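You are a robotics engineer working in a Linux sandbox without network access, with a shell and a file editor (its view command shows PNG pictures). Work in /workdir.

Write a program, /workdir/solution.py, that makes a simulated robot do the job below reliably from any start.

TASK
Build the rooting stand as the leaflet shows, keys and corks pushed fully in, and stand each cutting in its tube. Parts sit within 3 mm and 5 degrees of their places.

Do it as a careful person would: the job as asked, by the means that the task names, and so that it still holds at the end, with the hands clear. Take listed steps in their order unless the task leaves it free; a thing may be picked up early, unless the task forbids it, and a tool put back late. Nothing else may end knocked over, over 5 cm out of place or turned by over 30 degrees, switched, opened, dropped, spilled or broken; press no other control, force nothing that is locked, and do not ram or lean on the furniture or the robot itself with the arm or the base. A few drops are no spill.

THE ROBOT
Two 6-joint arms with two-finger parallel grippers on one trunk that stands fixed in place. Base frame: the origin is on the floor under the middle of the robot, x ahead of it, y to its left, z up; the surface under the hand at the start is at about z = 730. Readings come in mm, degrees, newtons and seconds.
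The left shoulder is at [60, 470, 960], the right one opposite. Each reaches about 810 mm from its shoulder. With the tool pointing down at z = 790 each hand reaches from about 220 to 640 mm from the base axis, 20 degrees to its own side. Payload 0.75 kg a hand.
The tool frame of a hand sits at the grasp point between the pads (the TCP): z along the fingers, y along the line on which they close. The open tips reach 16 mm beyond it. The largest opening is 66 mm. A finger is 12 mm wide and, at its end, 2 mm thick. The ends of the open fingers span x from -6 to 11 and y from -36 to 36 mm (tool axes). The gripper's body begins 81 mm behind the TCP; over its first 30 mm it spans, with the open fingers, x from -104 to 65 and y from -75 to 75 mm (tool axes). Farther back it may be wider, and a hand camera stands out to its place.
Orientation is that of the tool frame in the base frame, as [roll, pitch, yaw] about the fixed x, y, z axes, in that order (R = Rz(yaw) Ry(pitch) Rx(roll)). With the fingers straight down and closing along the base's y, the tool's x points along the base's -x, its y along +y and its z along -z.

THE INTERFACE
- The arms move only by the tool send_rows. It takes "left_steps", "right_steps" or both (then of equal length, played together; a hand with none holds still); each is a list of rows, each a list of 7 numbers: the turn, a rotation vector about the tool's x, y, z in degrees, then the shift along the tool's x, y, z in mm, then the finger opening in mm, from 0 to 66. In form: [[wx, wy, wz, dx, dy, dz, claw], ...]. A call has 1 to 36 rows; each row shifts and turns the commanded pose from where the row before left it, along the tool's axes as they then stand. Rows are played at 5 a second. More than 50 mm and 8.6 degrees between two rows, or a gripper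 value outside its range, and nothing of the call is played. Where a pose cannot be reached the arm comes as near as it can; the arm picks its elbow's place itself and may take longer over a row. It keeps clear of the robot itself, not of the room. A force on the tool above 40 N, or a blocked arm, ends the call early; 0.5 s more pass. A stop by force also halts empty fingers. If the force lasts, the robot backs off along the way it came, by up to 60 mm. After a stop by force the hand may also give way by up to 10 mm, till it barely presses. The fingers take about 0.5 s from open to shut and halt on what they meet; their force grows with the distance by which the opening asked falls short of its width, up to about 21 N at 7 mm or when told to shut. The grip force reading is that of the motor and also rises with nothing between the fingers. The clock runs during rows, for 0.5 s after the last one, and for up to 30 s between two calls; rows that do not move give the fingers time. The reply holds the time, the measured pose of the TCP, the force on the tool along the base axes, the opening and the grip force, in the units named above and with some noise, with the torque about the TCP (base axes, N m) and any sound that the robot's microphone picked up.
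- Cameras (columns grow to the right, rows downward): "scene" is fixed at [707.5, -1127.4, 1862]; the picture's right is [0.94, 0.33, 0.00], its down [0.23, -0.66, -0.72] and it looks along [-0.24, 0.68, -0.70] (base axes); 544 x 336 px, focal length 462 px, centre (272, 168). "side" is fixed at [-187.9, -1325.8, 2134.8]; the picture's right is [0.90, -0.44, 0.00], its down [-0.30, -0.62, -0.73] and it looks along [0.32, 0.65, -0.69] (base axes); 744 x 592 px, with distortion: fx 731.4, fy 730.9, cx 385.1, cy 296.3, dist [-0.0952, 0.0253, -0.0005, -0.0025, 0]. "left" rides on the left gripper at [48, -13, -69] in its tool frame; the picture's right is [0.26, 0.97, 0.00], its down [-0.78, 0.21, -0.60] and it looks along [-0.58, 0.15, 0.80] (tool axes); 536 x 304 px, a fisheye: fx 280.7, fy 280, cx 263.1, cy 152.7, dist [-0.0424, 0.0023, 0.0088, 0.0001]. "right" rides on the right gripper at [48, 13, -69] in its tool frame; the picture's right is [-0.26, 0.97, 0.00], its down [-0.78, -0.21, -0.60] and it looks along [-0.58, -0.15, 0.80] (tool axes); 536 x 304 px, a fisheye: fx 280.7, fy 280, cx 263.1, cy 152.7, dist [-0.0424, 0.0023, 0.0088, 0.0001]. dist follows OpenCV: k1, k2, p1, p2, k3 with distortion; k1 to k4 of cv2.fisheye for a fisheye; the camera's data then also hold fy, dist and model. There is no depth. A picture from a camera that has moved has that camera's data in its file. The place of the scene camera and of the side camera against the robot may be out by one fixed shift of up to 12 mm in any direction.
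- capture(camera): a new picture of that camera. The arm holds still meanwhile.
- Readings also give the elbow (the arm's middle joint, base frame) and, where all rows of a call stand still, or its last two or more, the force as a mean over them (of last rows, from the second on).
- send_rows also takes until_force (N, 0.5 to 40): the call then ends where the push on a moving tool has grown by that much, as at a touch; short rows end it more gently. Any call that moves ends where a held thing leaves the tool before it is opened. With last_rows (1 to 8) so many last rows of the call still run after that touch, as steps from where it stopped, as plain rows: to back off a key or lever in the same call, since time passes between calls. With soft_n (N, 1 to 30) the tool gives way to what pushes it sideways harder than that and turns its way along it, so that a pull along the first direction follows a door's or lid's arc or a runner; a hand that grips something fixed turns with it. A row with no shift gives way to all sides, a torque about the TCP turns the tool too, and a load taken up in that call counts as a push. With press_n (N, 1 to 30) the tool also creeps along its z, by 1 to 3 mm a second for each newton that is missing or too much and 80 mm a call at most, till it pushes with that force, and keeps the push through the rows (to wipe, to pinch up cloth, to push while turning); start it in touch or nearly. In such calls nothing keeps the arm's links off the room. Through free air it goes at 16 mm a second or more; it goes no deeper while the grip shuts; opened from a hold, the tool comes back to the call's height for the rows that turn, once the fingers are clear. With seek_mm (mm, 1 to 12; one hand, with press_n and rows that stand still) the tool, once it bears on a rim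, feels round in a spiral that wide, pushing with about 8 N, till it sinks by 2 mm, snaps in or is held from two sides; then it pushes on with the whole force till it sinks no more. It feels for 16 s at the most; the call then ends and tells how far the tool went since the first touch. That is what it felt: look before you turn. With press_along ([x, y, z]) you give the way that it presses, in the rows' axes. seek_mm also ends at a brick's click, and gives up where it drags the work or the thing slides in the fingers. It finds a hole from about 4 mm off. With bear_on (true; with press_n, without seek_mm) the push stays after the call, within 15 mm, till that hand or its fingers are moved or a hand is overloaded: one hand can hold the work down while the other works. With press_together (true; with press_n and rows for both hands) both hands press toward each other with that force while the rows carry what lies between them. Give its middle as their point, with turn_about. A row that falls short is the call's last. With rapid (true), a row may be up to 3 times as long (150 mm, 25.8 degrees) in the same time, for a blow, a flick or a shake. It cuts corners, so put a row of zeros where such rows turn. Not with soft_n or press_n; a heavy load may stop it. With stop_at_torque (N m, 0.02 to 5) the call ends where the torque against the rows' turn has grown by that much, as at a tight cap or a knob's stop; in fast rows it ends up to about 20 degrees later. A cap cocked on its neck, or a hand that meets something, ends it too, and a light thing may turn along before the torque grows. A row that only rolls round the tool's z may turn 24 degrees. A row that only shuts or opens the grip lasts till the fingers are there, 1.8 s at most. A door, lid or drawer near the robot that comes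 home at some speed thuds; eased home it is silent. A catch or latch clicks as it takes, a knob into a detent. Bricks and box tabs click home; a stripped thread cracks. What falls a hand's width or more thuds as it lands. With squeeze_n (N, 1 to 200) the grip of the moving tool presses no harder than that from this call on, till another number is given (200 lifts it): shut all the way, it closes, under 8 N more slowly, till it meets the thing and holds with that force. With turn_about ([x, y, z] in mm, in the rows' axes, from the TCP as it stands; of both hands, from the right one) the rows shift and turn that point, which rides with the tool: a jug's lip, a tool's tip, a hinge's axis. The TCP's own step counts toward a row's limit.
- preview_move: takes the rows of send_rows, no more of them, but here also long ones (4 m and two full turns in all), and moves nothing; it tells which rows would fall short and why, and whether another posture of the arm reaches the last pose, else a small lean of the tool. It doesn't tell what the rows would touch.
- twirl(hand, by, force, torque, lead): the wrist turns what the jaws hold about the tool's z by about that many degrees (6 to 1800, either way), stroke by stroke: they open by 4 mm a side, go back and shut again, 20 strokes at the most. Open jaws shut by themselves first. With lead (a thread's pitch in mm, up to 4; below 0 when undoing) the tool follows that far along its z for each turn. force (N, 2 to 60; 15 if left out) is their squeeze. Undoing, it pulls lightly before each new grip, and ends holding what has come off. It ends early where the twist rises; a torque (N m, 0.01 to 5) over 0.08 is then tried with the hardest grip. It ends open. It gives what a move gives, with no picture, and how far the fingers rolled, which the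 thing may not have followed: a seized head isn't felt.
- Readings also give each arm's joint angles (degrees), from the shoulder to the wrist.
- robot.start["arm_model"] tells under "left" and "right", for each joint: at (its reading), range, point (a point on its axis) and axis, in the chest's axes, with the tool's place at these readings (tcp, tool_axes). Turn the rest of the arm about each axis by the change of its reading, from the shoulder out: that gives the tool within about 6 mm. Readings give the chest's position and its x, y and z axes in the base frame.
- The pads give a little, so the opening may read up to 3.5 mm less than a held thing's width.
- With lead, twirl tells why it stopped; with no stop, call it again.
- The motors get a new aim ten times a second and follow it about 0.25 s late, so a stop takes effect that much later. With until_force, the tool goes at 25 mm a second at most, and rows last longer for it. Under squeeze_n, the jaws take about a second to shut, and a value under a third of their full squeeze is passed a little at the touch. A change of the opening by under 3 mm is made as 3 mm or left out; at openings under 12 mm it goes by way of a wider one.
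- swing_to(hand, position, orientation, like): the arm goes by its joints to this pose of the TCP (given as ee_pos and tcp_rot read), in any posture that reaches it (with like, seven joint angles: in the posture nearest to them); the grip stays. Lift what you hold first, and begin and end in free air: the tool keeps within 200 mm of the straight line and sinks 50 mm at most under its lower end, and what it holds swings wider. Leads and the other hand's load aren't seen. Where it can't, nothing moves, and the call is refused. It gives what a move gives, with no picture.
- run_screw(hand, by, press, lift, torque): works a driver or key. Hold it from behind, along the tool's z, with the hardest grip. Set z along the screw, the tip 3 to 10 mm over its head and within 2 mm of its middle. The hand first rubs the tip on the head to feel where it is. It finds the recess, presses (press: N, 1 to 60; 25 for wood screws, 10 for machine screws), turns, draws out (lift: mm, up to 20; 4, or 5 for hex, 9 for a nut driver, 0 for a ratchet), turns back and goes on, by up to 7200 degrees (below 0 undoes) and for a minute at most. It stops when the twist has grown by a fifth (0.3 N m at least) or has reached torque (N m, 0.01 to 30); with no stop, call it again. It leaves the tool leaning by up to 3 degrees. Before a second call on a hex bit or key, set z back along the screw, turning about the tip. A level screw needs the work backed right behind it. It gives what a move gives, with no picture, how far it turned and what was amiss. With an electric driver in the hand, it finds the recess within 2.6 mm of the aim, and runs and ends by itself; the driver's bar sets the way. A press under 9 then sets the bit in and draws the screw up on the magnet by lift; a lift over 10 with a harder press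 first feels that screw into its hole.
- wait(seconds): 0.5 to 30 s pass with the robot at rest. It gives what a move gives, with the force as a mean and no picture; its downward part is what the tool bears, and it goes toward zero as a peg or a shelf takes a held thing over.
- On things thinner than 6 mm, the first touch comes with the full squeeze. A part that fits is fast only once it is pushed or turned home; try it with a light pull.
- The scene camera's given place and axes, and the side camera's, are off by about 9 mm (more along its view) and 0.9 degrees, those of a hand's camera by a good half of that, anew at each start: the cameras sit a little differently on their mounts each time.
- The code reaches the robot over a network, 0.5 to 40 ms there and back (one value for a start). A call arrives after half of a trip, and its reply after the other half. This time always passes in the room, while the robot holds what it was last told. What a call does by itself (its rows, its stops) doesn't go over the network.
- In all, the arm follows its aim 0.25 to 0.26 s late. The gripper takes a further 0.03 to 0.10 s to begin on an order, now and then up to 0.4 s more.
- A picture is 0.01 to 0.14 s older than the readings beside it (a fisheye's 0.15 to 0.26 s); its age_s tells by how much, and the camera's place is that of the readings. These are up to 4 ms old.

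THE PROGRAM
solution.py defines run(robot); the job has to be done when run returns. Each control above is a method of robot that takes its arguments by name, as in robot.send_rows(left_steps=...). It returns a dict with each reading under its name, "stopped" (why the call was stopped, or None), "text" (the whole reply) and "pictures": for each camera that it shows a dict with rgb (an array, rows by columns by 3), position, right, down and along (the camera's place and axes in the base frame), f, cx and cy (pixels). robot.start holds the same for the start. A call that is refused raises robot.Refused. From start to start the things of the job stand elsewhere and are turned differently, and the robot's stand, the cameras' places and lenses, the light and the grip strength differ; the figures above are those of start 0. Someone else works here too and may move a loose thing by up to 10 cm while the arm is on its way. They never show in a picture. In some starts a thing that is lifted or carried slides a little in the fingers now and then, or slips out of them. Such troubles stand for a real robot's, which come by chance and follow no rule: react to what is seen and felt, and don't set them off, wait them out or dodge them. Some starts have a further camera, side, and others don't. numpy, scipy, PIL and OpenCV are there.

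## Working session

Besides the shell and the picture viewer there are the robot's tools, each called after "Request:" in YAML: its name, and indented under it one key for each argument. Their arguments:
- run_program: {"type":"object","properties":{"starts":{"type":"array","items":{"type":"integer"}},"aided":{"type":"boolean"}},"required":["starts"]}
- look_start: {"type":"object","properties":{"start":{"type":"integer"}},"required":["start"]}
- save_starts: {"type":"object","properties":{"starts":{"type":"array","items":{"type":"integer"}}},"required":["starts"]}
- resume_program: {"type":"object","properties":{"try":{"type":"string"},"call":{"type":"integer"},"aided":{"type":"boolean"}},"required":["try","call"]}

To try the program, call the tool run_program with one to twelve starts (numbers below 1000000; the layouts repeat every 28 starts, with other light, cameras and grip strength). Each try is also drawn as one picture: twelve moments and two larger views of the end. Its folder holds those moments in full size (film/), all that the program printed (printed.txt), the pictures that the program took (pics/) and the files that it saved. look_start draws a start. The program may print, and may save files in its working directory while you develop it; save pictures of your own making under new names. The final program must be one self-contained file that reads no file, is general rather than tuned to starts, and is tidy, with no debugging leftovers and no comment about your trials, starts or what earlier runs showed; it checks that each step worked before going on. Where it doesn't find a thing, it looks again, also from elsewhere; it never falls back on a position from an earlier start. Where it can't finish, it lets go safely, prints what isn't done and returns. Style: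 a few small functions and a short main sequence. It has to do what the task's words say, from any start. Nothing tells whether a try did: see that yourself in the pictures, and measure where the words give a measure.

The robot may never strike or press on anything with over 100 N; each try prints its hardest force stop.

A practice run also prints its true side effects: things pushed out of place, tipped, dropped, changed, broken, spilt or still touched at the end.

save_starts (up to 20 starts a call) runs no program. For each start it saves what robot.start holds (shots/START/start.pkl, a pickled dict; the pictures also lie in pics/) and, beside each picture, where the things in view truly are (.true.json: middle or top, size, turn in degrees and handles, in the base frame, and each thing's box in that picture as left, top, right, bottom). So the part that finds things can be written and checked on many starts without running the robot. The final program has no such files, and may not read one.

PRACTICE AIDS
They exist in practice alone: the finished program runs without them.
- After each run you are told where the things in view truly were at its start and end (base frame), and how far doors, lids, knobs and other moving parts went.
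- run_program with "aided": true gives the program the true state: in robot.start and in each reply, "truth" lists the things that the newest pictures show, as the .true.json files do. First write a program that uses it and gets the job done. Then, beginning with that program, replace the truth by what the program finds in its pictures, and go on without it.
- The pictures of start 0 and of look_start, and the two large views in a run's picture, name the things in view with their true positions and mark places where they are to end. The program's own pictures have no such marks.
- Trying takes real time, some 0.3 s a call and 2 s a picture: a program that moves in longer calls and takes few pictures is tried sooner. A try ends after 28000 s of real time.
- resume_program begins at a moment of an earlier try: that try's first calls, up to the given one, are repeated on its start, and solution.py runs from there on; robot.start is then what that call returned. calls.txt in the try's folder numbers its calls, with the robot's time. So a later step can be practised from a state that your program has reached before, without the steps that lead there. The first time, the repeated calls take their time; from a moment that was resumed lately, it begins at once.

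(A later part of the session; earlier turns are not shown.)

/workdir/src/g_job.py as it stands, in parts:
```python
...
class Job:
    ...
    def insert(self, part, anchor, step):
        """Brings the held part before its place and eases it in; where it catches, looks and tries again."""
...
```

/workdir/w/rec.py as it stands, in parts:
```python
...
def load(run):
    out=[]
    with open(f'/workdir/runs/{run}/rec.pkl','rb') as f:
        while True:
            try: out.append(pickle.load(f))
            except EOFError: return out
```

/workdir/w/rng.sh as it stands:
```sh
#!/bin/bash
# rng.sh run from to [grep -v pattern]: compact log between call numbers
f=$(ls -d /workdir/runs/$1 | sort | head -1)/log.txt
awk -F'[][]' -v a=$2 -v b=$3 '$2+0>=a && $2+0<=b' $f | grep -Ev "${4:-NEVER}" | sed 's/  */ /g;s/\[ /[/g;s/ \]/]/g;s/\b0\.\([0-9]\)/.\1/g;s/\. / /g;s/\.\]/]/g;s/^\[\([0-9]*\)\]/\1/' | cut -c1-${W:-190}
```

```bash
cd /workdir; w/rng.sh 017_start51 985 1017; echo; w/rng.sh 017_start36 1066 1084
```

```text
985 line [1.7 -1.3 .8 .3 -.4 0] F [-5.2 -1.4 2.7] 
986 line [-.3 -.3 .7 0 0 -.1] F [8.9 3 -4.9] 
987 grip 0 4.5 
987 took green cutting m0.43 comfort .03 w5.6 lean 47 right (470,-256,11)t3h-20
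988 line [-.1 2.7 4.2 .2 -.1 .3] F [.3 0 -5.1] 
990 go right [73 40 61 -51 72 -91] err [-11.3 -11.8 -33.3] 
991 grip 66 65.7 
992 go left [-26 29 102 -68 69 36] err [61.3 54.5 -24] 
994 go left [-27 28 130 -110 66 69] err [6.9 9.4 -14.7] 
996 sight [21.9 -7.3 93.4] z[8.3 .4] h-120.6 m0.74 hand [-76.5 .3 75.1] base (333,6,-0)t0h27 .74 TRUE ting[34 -6 182]t9 
997 line [.6 -6.8 -12.1 -2.1 .5 -.7] F [.9 2.3 -5.2] 
998 line [.6 -5.1 -9.7 -2 .7 -.2] F [0 -.8 2.7] 
999 line [1.1 -3.3 -6.3 -1.2 .3 -.2] F [.8 2.7 -4.7] 
1000 line [.9 -2.2 -4.1 -.7 .3 0] F [-.2 1.5 -5.8] 
1001 line [1 -1.9 -1.5 -.4 .2 0] F [1.1 2.4 -5] 
1002 line [.3 -1.4 -0 -.3 -.1 .2] F [-.3 -1.9 3.9] 
1003 line [.6 -.1 .7 -.1 0 .1] F [-4.8 -14.5 1.3] 
1004 line [-2.5 1.4 -.8 .3 -.1 .1] F [-1.5 .8 3.7] 
1004 grip 66 65.7 
1006 sight [45.8 2.9 95.9] z[1.8 -.3] h-120.3 m0.73 hand [-79.3 1.8 73.5] base (334,6,-0)t0h28 .63 TRUE ting[46 3 188]t2 
1007 line [-4.3 .9 -4.2 .4 .2 .1] F [-1.5 2.1 4.5] 
1008 line [-3.4 2.8 2.3 .4 -.1 .4] F [-4.6 -9.8 4.2] 
1009 line [-1.3 2.1 5.6 .7 -.9 .3] F [-1.5 -1.8 7.6] 
1011 line [-1.7 2.7 5.8 .9 -.3 .1] F [-4.1 -11 5.5] 
1013 grip 15.6 15.9 
1014 line [-1.2 -.4 .6 .8 0 -.5] F [3 13.4 -2.6] 
1014 grip 66 65.7 
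1015 go left [-32 6 112 -53 49 60] err [-15.2 -6.6 -12] 
1017 checked 7.4 [43.7 3.6 16] z[1.9 -.6] h-120.2 m0.58 base .69 TRUE 
1017 ck 17
1017 ==== stage 17 cpu 295

1066 line [1.2 -.9 .6 0 -.4 -0] F [4.2 -.6 -1.8] 
1067 grip 0 4.7 
1067 took red cutting m0.57 comfort .23 w5.6 lean 40 right (398,-317,11)t2h-20
1068 line [-.5 5.5 4.9 .4 -.3 .8] F [.9 .3 -5] 
1070 go right [70 29 76 -41 65 -97] err [-11.2 -19.9 -32.9] 
1070 grip 66 65.5 
1071 go left [-32 31 99 -71 64 32] err [75.9 75.1 -22.8] 
1073 go left [-36 29 128 -118 62 69] err [5 16.9 -15.4] 
1075 sight [-128.2 16.9 91.8] z[25.9 -8.4] h-119.6 m0.61 hand [-87.5 .7 61.2] base (407,18,-1)t0h32 .70 TRUE ting[89 -3 174]t28 
1076 line [-13.7 -4 -23.5 -2.7 2.7 .2] F [.2 .6 -4.3] 
1077 line [-6.1 -3.1 -18.2 -1.3 1.3 -.1] F [.1 2.9 2] 
1078 line [0 -2.8 -4.9 -.8 -0 -.4] F [1.2 5.4 -3.5] 
1079 line [-.1 -.3 -3 -.2 .1 -.1] F [-.4 -.8 -4.1] 
1080 line [-.1 -.1 -2.6 -.2 .1 -0] F [2.1 8.3 -3.6] 
1081 line [-.9 -2.2 -6.8 -.7 .4 .1] F [-.8 -5 2] 
1081 grip 66 65.5 
1083 sight [-85.6 16.2 99.6] z[17.7 -8.8] h-119.7 m0.71 hand [-98.6 2.7 27.8] base (407,18,-0)t0h32 .69 TRUE ting[59 -2 186]t20 
1084 line [-5.3 -.5 -6.9 -.4 .4 .2] F [-.8 1.3 3] 
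```

```bash
cd /workdir; cat > w/raw.py <<'EOF'
import sys; sys.path.insert(0,'/workdir/w'); import rec,numpy as np
np.set_printoptions(precision=1,suppress=True,linewidth=200)
L=rec.load(sys.argv[1])
for i in range(int(sys.argv[2]),int(sys.argv[3])+1):
    n,kw,r=L[i]
    if n!='send_rows': continue
    h='left' if 'left_steps' in kw else 'right'; rows=np.array(kw[h+'_steps']); q=np.delete(r[h+'_joint angles'] if h+'_joint angles' in r else r[h+'_joint_angles'],2)
    print(i,h[0],len(rows),'t',r['time_s'],q,'F',np.array(r[h+'_contact_force']),r['text'].split('\n')[0][:int(sys.argv[4]) if len(sys.argv)>4 else 0])
EOF
python3 w/raw.py 017_start51 986 998 100; python3 - <<'EOF'
import sys; sys.path.insert(0,'/workdir/w'); import rec
L=rec.load('017_start51'); print(L[992][2]['text'][:900])
EOF
```

```text
986 r 2 t 1802.6 [ 10.6  23.5 116.   77.7  39.9  58.4] F [ 8.9  3.  -4.9] time_s: 1802.6
987 r 4 t 1804.1 [ 10.8  23.5 116.1  77.5  39.9  58.7] F [ 5.8  0.4 -0.3] time_s: 1804.1
988 r 6 t 1805.9 [ 11.1  16.8 114.4  69.1  42.5  70.1] F [ 0.3  0.  -5.1] time_s: 1805.9
989 r 36 t 1813.7 [ 54.6  26.4  77.3 -11.2  65.4 -47.6] F [-6.1 -8.2 -1.1] time_s: 1813.7
990 r 18 t 1817.8 [ 72.   41.   62.7 -44.2  72.6 -95.6] F [-1.8 -7.5  0.2] time_s: 1817.8
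991 l 4 t 1819.3 [-21.6 -18.6 100.8   0.8  83.1  -1.3] F [2.2 1.  2.9] time_s: 1819.3
992 l 18 t 1823.5 [ 15.2  31.4 103.8  74.6  64.6 -43.7] F [-0.7  0.   2.6] time_s: 1823.5
994 l 7 t 1825.5 [ 24.8  29.4 132.2 113.8  65.4 -73. ] F [ 5.6 -2.  -7.8] time_s: 1825.5
997 r 4 t 1827.7 [ 71.9  40.3  60.9 -43.6  76.4 -98.6] F [ 0.9  2.3 -5.2] time_s: 1827.7
998 r 4 t 1829.0 [ 72.6  40.9  64.3 -51.3  69.9 -90.3] F [ 0.  -0.8  2.7] time_s: 1829.0
time_s: 1823.5
left_ee_pos: [443.9, 185.6, 877.4]
left_tcp_rot: [-118.3, 3.6, 171.6]
left_contact_force: [-0.7, 0.0, 2.6]
left_torque: [-0.09, 0.12, -0.26]
left_gripper_width: 65.7
left_gripper_force: 0.1
left_joint angles: [15.2, 31.4, 0.0, 103.8, 74.6, 64.6, -43.7]
left_elbow: [260.1, 415.8, 1185.0]
right_ee_pos: [360.0, 20.2, 928.6]
right_tcp_rot: [173.5, -42.2, 2.4]
right_contact_force: [-2.0, -4.4, 0.9]
right_torque: [0.03, -0.06, 0.04]
right_gripper_width: 4.5
right_gripper_force: 29.3
right_joint angles: [71.9, 41.1, 0.0, 62.6, -44.2, 72.6, -95.6]
right_elbow: [135.1, -239.9, 1146.9]
left joints allow a turn about the tool's z of: [130.0, -220.0]
chest position: [0.1, 0.2, 959.9]
chest axes: [[1.0, 0.0, 0.0], [0.0, 1.0, 0.0], [0.0, 0.0, 1.0]]
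```

```bash
cd /workdir; grep -E "go left|pushed|stage" runs/017_start51/log.txt | sed -n '/stage 10/,/stage 17/p' | sed 's/.*err//;s/.*stage \([0-9]*\).*/|\1|/;s/.*pushed.*/P/;s/  */ /g;s/\[ /[/' | tr -d '\n' | cut -c1-1500; echo; grep -A4 -B3 -m1 "pushed" runs/017_start51/log.txt | cut -c1-170; python3 - <<'EOF'
import sys; sys.path.insert(0,'/workdir/w'); import rec
L=rec.load('017_start51')
for n,kw,r in L:
    if 'press_n' in kw: print([l for l in r['text'].split('\n') if not l.startswith(('left_','right_','chest'))])
EOF
```

```text
|10| [1. 1.1 3.9]  [-2.4 -2.8 -0.4]  [-0. 0.3 -0.2]  [-0.8 -0.7 1.7]  [-3.8 -1. -1.8]  [1.7 0.9 -1.1]  [-0.4 -1.5 -2.9] |11| [4.2 -4.5 -2.7]  [-1.5 -1.9 2.1]  [-0.8 -0.7 3.2]  [-0.5 0.6 -0.1]  [-1. 0.4 2.3] P|12| [3.2 -6.7 5.8]  [24.1 16.1 -13.9]  [-1.8 1.8 -11.1]  [2.2 -0.3 -5.6]  [-6.9 -0.5 -6. ] P|13| [1.7 -18.1 29.6]  [-2.4 6.6 14.4]  [55. 38.8 -26.1]  [-8.4 2.9 -24.2]  [1.7 -1. -8.2]  [-1.3 -26.4 32.2] P [65.3 54.4 -8. ] |14| [1.8 -38.5 25. ]  [-3.5 6.9 14.8]  [49.8 32.9 -24.2] |15| [-0.3 -24.3 24.3]  [36.1 55.3 -36.4]  [-2.3 -3.1 -2.7] |16| [-2.9 -25.7 40.1]  [-7.1 4.3 19.4]  [61.3 54.5 -24. ]  [6.9 9.4 -14.7]  [-15.2 -6.6 -12. ] |17|

[770]   line [ 0.2 -0.1  1.1 -0.2 -0.1 -0.1] F [-7.7 10.6 -0.8]  
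[771]   line [ 0.2 -0.1  0.8 -0.1 -0.1 -0.1] F [-6.3  7.1  1.4]  
[772]   line [ 0.4 -0.5  3.6 -0.2 -0.   0. ] F [ 0.9 -1.5  8. ]  
[773]   pushed (397,40,133)t177h15 [ 2.  -3.2 29.9] 
[774]   line [ -1.7   1.4 -10.9   0.5   0.5   0.2] F [-2.2  3.9  8.1]  
[775]   line [ -5.9   6.5 -20.3   2.2   1.6   0.1] F [-6.5  7.2 -1.6]  
[776]   grip 66 65.7 
[777]   go right [ 34.  35.  77.  49.  67. -68.] err [ 4.7  0.4 -3.9] 
['time_s: 1395.2', "left joints allow a turn about the tool's z of: [60.0, -290.0]", 'heard: snap']
['time_s: 1522.5', "left joints allow a turn about the tool's z of: [320.0, -30.0]", 'heard: snap']
['time_s: 1614.1', "right joints allow a turn about the tool's z of: [210.0, -130.0]", 'heard: snap']
```

```bash
cd /workdir; wc -l src/*.py w/x_dev.py; cat src/a_geom.py src/b_parts.py
```

```text
  192 src/a_geom.py
  132 src/b_parts.py
  168 src/c_view.py
  143 src/d_arm.py
  222 src/e_find.py
  232 src/f_plan.py
  433 src/g_job.py
   85 w/x_dev.py
 1607 total
"""Builds the rooting stand: finds the parts with the hand cameras and fits them one by one.

Lengths are in mm and angles in radians; a pose is a 4x4 matrix in the robot's base frame.
"""
import itertools
from collections import namedtuple
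from contextlib import suppress

import cv2
import numpy as np
from numpy.linalg import inv, norm
from scipy.spatial import ConvexHull
from scipy.spatial.transform import Rotation

DEG = np.pi / 180
TABLE = 730.0


# ---------------------------------------------------------------- poses

def pose(turn=(0, 0, 0), place=(0, 0, 0)):
    """Pose from a rotation (vector or matrix) and a place."""
    M = np.eye(4)
    M[:3, :3] = turn if np.ndim(turn) == 2 else cv2.Rodrigues(np.array(turn, float))[0]
    M[:3, 3] = place
    return M


def shift(x=0, y=0, z=0):
    return pose(place=(x, y, z))


def turn(x=0, y=0, z=0):
    return pose((x, y, z))


def spin(axis, angles):
    """Turns about one of the three axes, by one angle or an array of them."""
    M = np.tile(np.eye(4), (*np.shape(angles), 1, 1))
    i, j = (axis + 1) % 3, (axis + 2) % 3
    M[..., i, i] = M[..., j, j] = np.cos(angles)
    M[..., j, i], M[..., i, j] = np.sin(angles), -np.sin(angles)
    return M


def circle(count):
    return spin(2, np.arange(count) * 2 * np.pi / count)


def apply(M, points):
    """The points as placed by a pose, or by each of an array of poses."""
    points = np.asarray(points)
    return points @ M[..., :3, :3].swapaxes(-1, -2) + (M[..., None, :3, 3] if M.ndim > 2 else M[:3, 3])


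def rotvec(M):
    return Rotation.from_matrix(M[:3, :3]).as_rotvec()


def glide(start, end, count):
    """So many poses in even steps from the start to the end, with the end."""
    D = inv(start) @ end
    return np.array([start @ pose(rotvec(D) * t, D[:3, 3] * t) for t in np.arange(1, count + 1) / count])


def unit(v):
    return v / (norm(v, axis=-1, keepdims=True) + 1e-9)


def adjoint(M):
    """Takes a small (shift, turn) in the frame M to one about the base origin."""
    R = M[:3, :3]
    A = np.zeros((6, 6))
    A[:3, :3] = A[3:, 3:] = R
    A[:3, 3:] = np.cross(M[:3, 3], R.T).T
    return A


class Slack:
    """An uncertain small shift and turn in a chain of poses, with its spread in mm and degrees."""

    def __init__(self, mm=0, degrees=0):
        self.x = np.zeros(6)
        self.keep(mm, degrees)

    def keep(self, mm, degrees):
        """Takes the present value as the expected one, with a new spread."""
        self.expected = self.x
        self.spread = np.r_[np.ones(3) * mm, np.ones(3) * degrees * DEG]

    @property
    def pose(self):
        return pose(self.x[3:], self.x[:3])


def follow(chain):
    """The pose at the end of a chain of poses and slacks, and the frame of each slack."""
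    M, frames = np.eye(4), {}
    for link in chain:
        if isinstance(link, Slack):
            M = frames[link] = M @ link.pose
        else:
            M = M @ link
    return M, frames


# ---------------------------------------------------------------- shapes

BEVELS = unit(np.array([d for d in itertools.product(range(-2, 3), repeat=3) if 2 in np.abs(d)]))


def box(x0, x1, y0, y1, z0, z1):
    return np.array(list(itertools.product((x0, x1), (y0, y1), (z0, z1))), float)


def squared(*levels):
    """Corners of a piece given by (z, half length, half width) at some heights."""
    return np.concatenate([box(-a, a, -b, b, z, z)[::2] for z, a, b in levels])


def turned(*levels):
    """Corners of a round piece given by (z, radius) at some heights."""
    a = np.arange(32) * np.pi / 16
    return np.concatenate([np.c_[r * np.cos(a), r * np.sin(a), z + 0 * a] for z, r in levels])


def hull_edges(hull, step):
    """Rows of (point, direction, the normals of both faces) along the edges of a convex piece."""
    rows = []
    for i, k in np.ndindex(hull.neighbors.shape):
        j = hull.neighbors[i, k]
        n1, n2 = hull.equations[i, :3], hull.equations[j, :3]
        if i < j and n1 @ n2 < .9995:
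            a, b = hull.points[np.delete(hull.simplices[i], k)]
            n = max(1, round(norm(b - a) / step))
            along = a + (np.arange(n)[:, None] + .5) / n * (b - a)
            rows.append(np.c_[along, np.tile(np.r_[unit(np.cross(n1, n2)), n1, n2], (n, 1))])
    return np.concatenate(rows)


class Solid:
    """Convex pieces less convex holes, with points along the edges that a camera may see."""

    def __init__(self, pieces, holes=(), step=2.5):
        hulls = [ConvexHull(p) for p in (*pieces, *holes)]
        planes = [np.unique(h.equations.round(5), axis=0) for h in hulls]
        self.pieces, self.holes = planes[:len(pieces)], planes[len(pieces):]
        self.bevelled = [np.r_[p, np.c_[BEVELS, -(corners @ BEVELS.T).max(0)]] for p, corners in zip(planes, pieces)]
        self.corners = np.concatenate(pieces)
        self.low, self.high = self.corners.min(0), self.corners.max(0)
        edges = [hull_edges(h, step) for h in hulls]
        self.piece_middle = np.concatenate([h.points.mean(0) + 0 * e[:, :3] for h, e in zip(hulls, edges)])
        self.frames = [e[::4, :3] for e in edges[:len(pieces)]]
        outer = np.concatenate([np.full(len(e), i < len(pieces)) for i, e in enumerate(edges)])
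        P, D, N1, N2 = np.split(np.concatenate(edges), 4, 1)
        around = np.arange(16) * np.pi / 8 + .1
        filled = sum(self.distance(P + .3 * (np.cos(a) * N1 + np.sin(a) * np.cross(D, N1))) < 0 for a in around)
        smooth = (N1 * N2).sum(1) > .93
        keep = np.where(smooth, outer & (abs(self.distance(P)) < .05), filled % 8 > 0)
        self.P, self.D, self.N1, self.N2, self.smooth = (a[keep] for a in (P, D, N1, N2, smooth))
        self.piece_middle = self.piece_middle[keep]
        self.jutting = (outer & (filled < 8) | smooth)[keep]

    def distance(self, points, closely=False):
        """Signed distance of points from the surface; off the corners it is too small, unless reckoned closely."""
        flat = points.reshape(-1, 3).T
        d = np.min([(p[:, :3] @ flat + p[:, 3:]).max(0) for p in (self.bevelled if closely else self.pieces)], 0)
        for p in self.holes:
            d = np.maximum(d, -(p[:, :3] @ flat + p[:, 3:]).max(0))
        return d.reshape(points.shape[:-1])

    def hides(self, points, eye):
        """Which points lie behind this solid, seen from the eye."""
        u = unit(eye - points) + 1e-9
        a, b = (self.low - points) / u, (self.high - points) / u
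        near = np.maximum(np.minimum(a, b).max(1), .4)
        far = np.minimum(np.maximum(a, b).min(1), norm(eye - points, axis=1))
        hit = far > near + .3
        if hit.any():
            t = near[hit, None] + (far - near)[hit, None] * np.linspace(.1, .99, 14) ** 1.6
            hit[hit] = self.distance(points[hit, None] + u[hit, None] * t[..., None]).min(1) < -.03
        return hit

    def facing(self, eyes):
        """How far each eye lies in front of the two faces at each edge point."""
        return [eyes @ N.T - (self.P * N).sum(1) for N in (self.N1, self.N2)]

    def edges(self, eye, rim_only):
        """Points and directions of the edges and rounded outlines that face the eye."""
        a, b = self.facing(eye)
        keep = np.where(self.smooth | rim_only, a * b < 0, ~self.jutting | (a > 0) | (b > 0))
        return self.P[keep], self.D[keep] * np.sign(b[keep, None])


# ---------------------------------------------------------------- parts

SOCKETS = (-52, 0, 52)
MORTISES = (-95, 95)
FINGER = [np.r_[box(-.5, 9.6, -.6, .2, 13, 13), box(-16, 18, 3.4, 20.5, -31.4, -31.4)],
          np.r_[box(-16, 18, 3.4, 20.5, -31.4, -31.4), box(-27, 29, 3.4, 27, -61, -51)]]


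def finger_pieces(opening):
    """Corners of both fingertips, then of both fingers' roots, in the tool's frame."""
    return [(piece + [0, opening / 2, 0]) * [1, side, 1] for piece in FINGER for side in (1, -1)]


def plate(width, height, slot, depth):
    sockets = [turned((max(height - 12, 0), 13.4), (height, 13.4)) + [x, 0, 0] for x in SOCKETS]
    slots = [box(x - 6.45, x + 6.45, -slot / 2, slot / 2, height - depth, height) for x in MORTISES]
    return Solid([box(-115, 115, -width / 2, width / 2, 0, height)], sockets + slots)


class Kind:
    """What like parts share. A part's origin is the middle of its foot, as it stands when fitted."""

    def __init__(self, name, colour, solid, symmetry=1, lies=(), bulk=None, hull=None, mark=None, fixture=False):
        self.name, self.colour, self.solid, self.bulk = name, colour, solid, bulk or solid
        self.glass, self.symmetries = colour == "glass", circle(symmetry)
        corners = solid.corners if mark is None else mark
        self.middle, self.extent = (corners.min(0) + corners.max(0)) / 2, np.ptp(corners, axis=0)
        self.size = norm(self.extent)
        self.hull = hull or Solid([corners], step=self.size / 30)
        self.rests = np.array([turn(*np.radians(r)) for r in ((0, 0, 0), *lies)])
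        self.headings = spin(2, np.array([-.2, 0, .2])) if fixture else circle(24)
        self.perch = (0, 0) if fixture else (12, 12) if bulk else (0, 14)

    def tilts(self, poses):
        """About which axes such a part may be turned: what stands on its foot stands level."""
        free = (poses[..., 2, 2] < .999) | (self is KEY)
        return np.stack([free, free, free | True], -1)


BASE = Kind("base", "wood", plate(76, 20, 26.7, 15), 2)
WIDE_RAIL = Kind("wide rail", "wood", plate(54, 10, 38.7, 10), 2)
NARROW_RAIL = Kind("narrow rail", "dark wood", plate(44, 10, 26.7, 10), 2)
UPRIGHT = Kind("upright", "wood", Solid(
    [squared((0, 4.5, 11.5), (2, 6, 13), (98.8, 6, 13), (100.8, 4.4, 11.4)), box(-6, 6, -26, 26, 14.4, 36.4),
     box(-6, 6, -19, 19, 30, 69)], [box(-6, 6, -5.55, 5.55, 80, 91.1)]), 2)
KEY = Kind("key", "brown", Solid(
    [box(-22.3, -5.8, -6.8, 6.8, 0, 21.8), np.r_[box(-7, 20.8, -5, 5, 0, 9.9), box(22.3, 22.3, -3.5, 3.5, 1.3, 8.5)]]),
    1, [(90, 0, 0), (-90, 0, 0)])
TUBE = Kind("tube", "glass", Solid([turned((0, 9), (5, 12.8), (100, 12.8))], [turned((-2000, 9), (100, 11.3))]),
            24, [(0, 55, 0), (0, 85, 0)])
CORK = Kind("cork", "wood", Solid(
    [turned((0, 8.9), (10.6, 10.8)), turned((10.3, 14.4), (21, 14.4))], [turned((18.6, 4), (21, 6.3))]),
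    24, [(0, 62, 0)])
STEM = turned((0, 2.8), (142, 2.8))
LEAVES = squared((126, 4, 1), (142, 24, 2), (172, 4, 2))
CROWN = squared((127, 4, 3), (140, 25, 5), (158, 27, 5), (175, 10, 4))
CUTTINGS = [Kind(f"{c} cutting", c, Solid([STEM]), 2, (), Solid([STEM, CROWN]), Solid([STEM, LEAVES]), LEAVES)
            for c in ("green", "purple", "red")]
MAT = box(-164, 164, -106, 106, 0, 8)
LEFT_MAT = Kind("mat with the holder", "mat", Solid(
    [box(-164, 164, -107.5, 107.5, 0, 8), box(6, 138, -95, -63, 7, 13)]
    + [box(x - 19.5, x + 19.5, -91.7, -66.3, 12, 27) for x in (28, 116)]), mark=MAT, fixture=True)
RIGHT_MAT = Kind("mat with the racks", "mat", Solid(
    [box(-164.5, 164.5, -104.5, 104.5, 0, 8), box(-119.4, 80.6, 47.4, 91.4, 7, 34), box(-139, 139, -84.5, -48.3, 7, 44.5)],
    [turned((12, 13.4), (34, 13.4)) + [x - 19.4, 69.4, 0] for x in (-68, 0, 68)]), mark=MAT, fixture=True)
TRAY = Kind("tray", "brown", Solid([box(-150, 150, -110, 110, 0, 38)]), fixture=True)
SHEET = pose((0, 30 * DEG, 0), (0, 0, 2))
LEAFLET = Kind("leaflet", "brown", Solid([np.r_[apply(SHEET, box(0, 1, -210, 210, 0, 297)), box(0, 150, -210, 210, 0, 0)]]),
               mark=apply(SHEET, box(0, 1, -190, -11, 17, 77)), fixture=True)
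GAP = Kind("gap before the table", "", Solid([box(-140, 0, y, y + 100, -2, -1) for y in range(-500, 600, 100)], step=10))
CLUTTER = Kind("other things", "", Solid([box(x, x + 110, 140, 300, 0, 60) for x in range(-190, 250, 110)], step=10))

# Where a part may be pinched: the point, the degrees from its y at which the fingers close, and the width there.
PINCHES = {
    BASE: [((x, 25.7, 17), 0, 24.6) for x in SOCKETS] + [((26, 0, 17), 90, 25.2)],
    UPRIGHT: [((0, 0, 58), 0, 38), ((0, 0, 58), 90, 12)],
    WIDE_RAIL: [((0, 0, 7), 0, 54)],
    NARROW_RAIL: [((0, 0, 7), 0, 44)],
    KEY: [((-14, 0, 14), 0, 13.6), ((-14, 0, 17), 90, 16.5)],
    TUBE: [((0, 0, z), 0, 25.6) for z in (89, 55, 10)],
    CORK: [((0, 0, 16.5), 0, 28.6)],
    **{kind: [((0, 0, 104), angle, 5.6) for angle in (90, 70, 110, 50, 130)] for kind in CUTTINGS}}

# How a part may be put down on the way: its turns about x and y on the table, and holes in the racks.
SET_DOWN = {KEY: [(0, 0), (25, 0), (-25, 0), (90, 0), (-90, 0)], TUBE: [(0, 90), (0, 72)],
            CORK: [(0, 0), (0, 62)]}
RACK_HOLES = {TUBE: [(x - 19.4, 69.4, 12) for x in (-68, 0, 68)],
              **{kind: [(x, -66.4, 12) for x in (-98, 0, 98)] for kind in CUTTINGS}}


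class Part:
    """A thing that lies loose, or that is carried by an arm or by another part."""

    def __init__(self, kind, M, holder=None):
        self.kind, self.match, self.likeness = kind, 0, 0
        self.put(M, holder)

    def put(self, M, holder=None, mm=(4, 4, 2), degrees=(1, 1, 4), pivot=None):
        """Sets the pose, and how far it may be out along and about the pivot's axes."""
        pivot = shift(*apply(M, self.kind.middle)) if pivot is None else pivot
        self.holder, self.slack = holder, Slack(mm, degrees)
        self.links = [inv(holder.pose) @ pivot if holder else pivot, self.slack, inv(pivot) @ M]

    def chain_in(self, view):
        if self.holder is view.arm:
            return view.hand_chain + self.links
        return self.chain

    def pose_in(self, view):
        return follow(self.chain_in(view))[0]

    @property
    def chain(self):
        return (self.holder.chain if self.holder else []) + self.links

    @property
    def pose(self):
        return follow(self.chain)[0]

    @property
    def middle(self):
        return apply(self.pose, self.kind.middle)

    @property
    def seen(self):
        """Whether the pictures of the last fit bear this pose out."""
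        return self.match > (.645 if self.kind.glass else .57) and self.likeness > .15

    def covers(self, point):
        return self.kind.hull.distance(apply(inv(self.pose), point)) < 6
```

```bash
cd /workdir; cat src/d_arm.py
```

```text
# ---------------------------------------------------------------- arms

SHOULDERS = {"left": (60.3, 469.7, 959.8), "right": (60.3, -469.7, 959.8)}
LINKS = ((0, 0, 0), (0, 0, 0), (59.5, 0, 300), (0, 0, 299.7), (0, 0, 0), (0, 0, 199.6))
AXES = (2, 1, 1, 2, 1, 2)
JOINT_LOW = np.radians([-120, -60, 17, -130, 12, -170])
JOINT_HIGH = np.radians([120, 70, 165, 130, 124, 170])
JOINT_PLAY = np.radians([.16, .9, .48, .15, .22, .17])

HAND_BULK = Kind("hand", "", Solid([np.r_[box(-1, 10, -16, 16, 13, 13), box(-27, 29, -42, 42, -78, -60)],
                                    box(-104, 70, -75, 75, -135, -78), box(-50, 50, -50, 50, -250, -135)], step=50))
FOREARM = Kind("forearm", "", Solid([box(-45, 45, -45, 45, -40, 330)], step=50))


def tool_pose(side, joints, count=6):
    """The tool's pose, or that of the link after so many joints."""
    M = shift(*SHOULDERS[side])
    for i, (link, axis) in enumerate(zip(LINKS[:count], AXES)):
        M = M @ shift(*link) @ spin(axis, joints[..., i])
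    return M


def joints_for(side, M):
    """Joint angles for tool poses; a pose out of reach gives a straight elbow."""
    x, y, z = np.moveaxis(M[..., :3, 3] - LINKS[5][2] * M[..., :3, 2] - SHOULDERS[side], -1, 0)
    upper, fore, crook = norm(LINKS[2]), LINKS[3][2], np.arctan2(LINKS[2][0], LINKS[2][2])
    bend = np.arccos(np.clip((x * x + y * y + z * z - upper ** 2 - fore ** 2) / (2 * upper * fore), -1, 1))
    waist = np.arctan2(y, x)
    lean = np.arctan2(np.hypot(x, y), z) - np.arctan2(fore * np.sin(bend), upper + fore * np.cos(bend))
    W = spin(1, -lean - bend) @ spin(2, -waist) @ M
    return np.stack([waist, lean - crook, bend + crook, np.arctan2(W[..., 1, 2], W[..., 0, 2]),
                     np.arccos(np.clip(W[..., 2, 2], -1, 1)), np.arctan2(W[..., 2, 1], -W[..., 2, 0])], -1)


def sag(joints):
    """How far the arm's weight draws each joint from its aim."""
    upper, fore, hand = np.sin([joints[..., 1] + .2, joints[..., 1:3].sum(-1), joints[..., [1, 2, 4]].sum(-1)])
    return np.stack([0 * hand, .85 * upper + .55 * fore + .15 * hand, .25 * fore + .07 * hand, 0 * hand, .4 * hand, 0 * hand], -1) * DEG


def camera_pose(picture):
    axes = np.c_[picture["right"], picture["down"], picture["along"]]
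    return pose(Rotation.from_matrix(axes).as_matrix(), picture["position"])


class Arm:
    """One arm. Its poses are true ones: the joints' readings plus offsets that the pictures give."""

    def __init__(self, robot, side):
        self.robot, self.side = robot, side
        self.offsets = [Slack(0, np.eye(3)[axis] * d) for axis, d in zip(AXES, (.5, .5, .5, 2, 2, 3))]
        self.mount = [inv(self.read_pose(robot.start)) @ camera_pose(robot.start["pictures"][side]), Slack(5, .4)]
        self.take(robot.start)
        self.aim, self.lag, self.opening = self.reading - sag(self.reading), np.zeros(6), 66

    def read_pose(self, reply):
        rotation = Rotation.from_euler("xyz", reply[f"{self.side}_tcp_rot"], degrees=True)
        return pose(rotation.as_matrix(), reply[f"{self.side}_ee_pos"])

    def take(self, reply):
        self.reading = joints_for(self.side, self.read_pose(reply))
        self.force = np.array(reply[f"{self.side}_contact_force"])
        self.width = reply[f"{self.side}_gripper_width"]

    @property
    def joints(self):
        return self.reading + [s.x.sum() for s in self.offsets]

    @property
    def pose(self):
        return tool_pose(self.side, self.joints)

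    @property
    def chain(self):
        links = [(shift(*link) @ spin(axis, q), s) for link, axis, q, s in zip(LINKS, AXES, self.reading, self.offsets)]
        return [shift(*SHOULDERS[self.side]), *itertools.chain(*links)]

    @property
    def body(self):
        return [Part(HAND_BULK, self.pose), Part(FOREARM, tool_pose(self.side, self.joints, 3))]

    def look(self):
        picture = self.robot.capture(camera=self.side)["pictures"][self.side]
        self.reading = joints_for(self.side, camera_pose(picture) @ inv(self.mount[0]))
        return View(picture, self)

    def send(self, aims, **options):
        """Plays a row for each of these aims of the joints; tells whether all were played."""
        aims = sweep(self.side, [self.aim, *aims], 46, 8)
        for start in range(0, len(aims), 36):
            poses = tool_pose(self.side, np.array([self.aim, *aims[start:start + 36]]))
            rows = [np.r_[rotvec(D) / DEG, D[:3, 3], self.opening].tolist() for D in inv(poses[:-1]) @ poses[1:]]
            reply = self.robot.send_rows(**{f"{self.side}_steps": rows}, **options)
            self.take(reply)
            self.aim = aims[start:start + 36][-1]
            if reply["stopped"] or "out of reach" in reply["text"] or "press_n" in options:
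                self.aim = self.reading - sag(self.reading) - self.lag
                return False
        return True

    def follow(self, path, touching=False, **options):
        """Goes through joint angles, leading each joint by the play of its friction."""
        path = np.array([self.joints, *path])
        earlier = path[np.maximum(np.arange(1, len(path)) - 2, 0)]
        lead = JOINT_PLAY * np.clip((path[1:] - earlier) / (.12 * DEG), -1, 1)
        aims = path[1:] + self.reading - self.joints - sag(path[1:]) - self.lag + lead
        done = self.send([*aims, aims[-1]], **options)
        if done and not touching:
            behind = self.reading - sag(self.reading) - self.aim
            self.lag += .4 * (behind + lead[-1] - self.lag) * abs(lead[-1]) / JOINT_PLAY
            self.lag = np.clip(self.lag, behind - 2 * JOINT_PLAY, behind + 2 * JOINT_PLAY)
        return done

    def line(self, target, step=10, **options):
        """Goes straight to a pose of the tool."""
        D = inv(self.pose) @ target
        count = int(max(norm(D[:3, 3]) / step, norm(rotvec(D)) / (4 * DEG))) + 1
        return self.follow(joints_for(self.side, glide(self.pose, target, count)), **options)

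    def settle(self, target, tolerance, tries=5):
        """Goes to a pose, again and again till the fingertips and what lies around them are this near."""
        for _ in range(tries):
            self.line(target)
            if norm(apply(self.pose - target, box(-40, 40, 0, 0, 0, 50)), axis=1).max() < tolerance:
                break

    def grip(self, opening, **options):
        if opening != self.opening:
            self.opening = float(opening)
            self.send([self.aim] * 4, **options)


def sweep(side, corners, mm=34, degrees=6.8):
    """Joint angles in small steps along straight lines in joint space."""
    path = []
    for a, b in zip(corners, corners[1:]):
        M = tool_pose(side, np.linspace(a, b, 11))
        D = inv(M[:-1]) @ M[1:]
        pace = max(norm(D[:, :3, 3], axis=1).max() / mm, Rotation.from_matrix(D[:, :3, :3]).magnitude().max() / DEG / degrees)
        path += list(np.linspace(a, b, int(max(10 * pace, abs(b - a).max() / DEG / degrees)) + 2)[1:])
```

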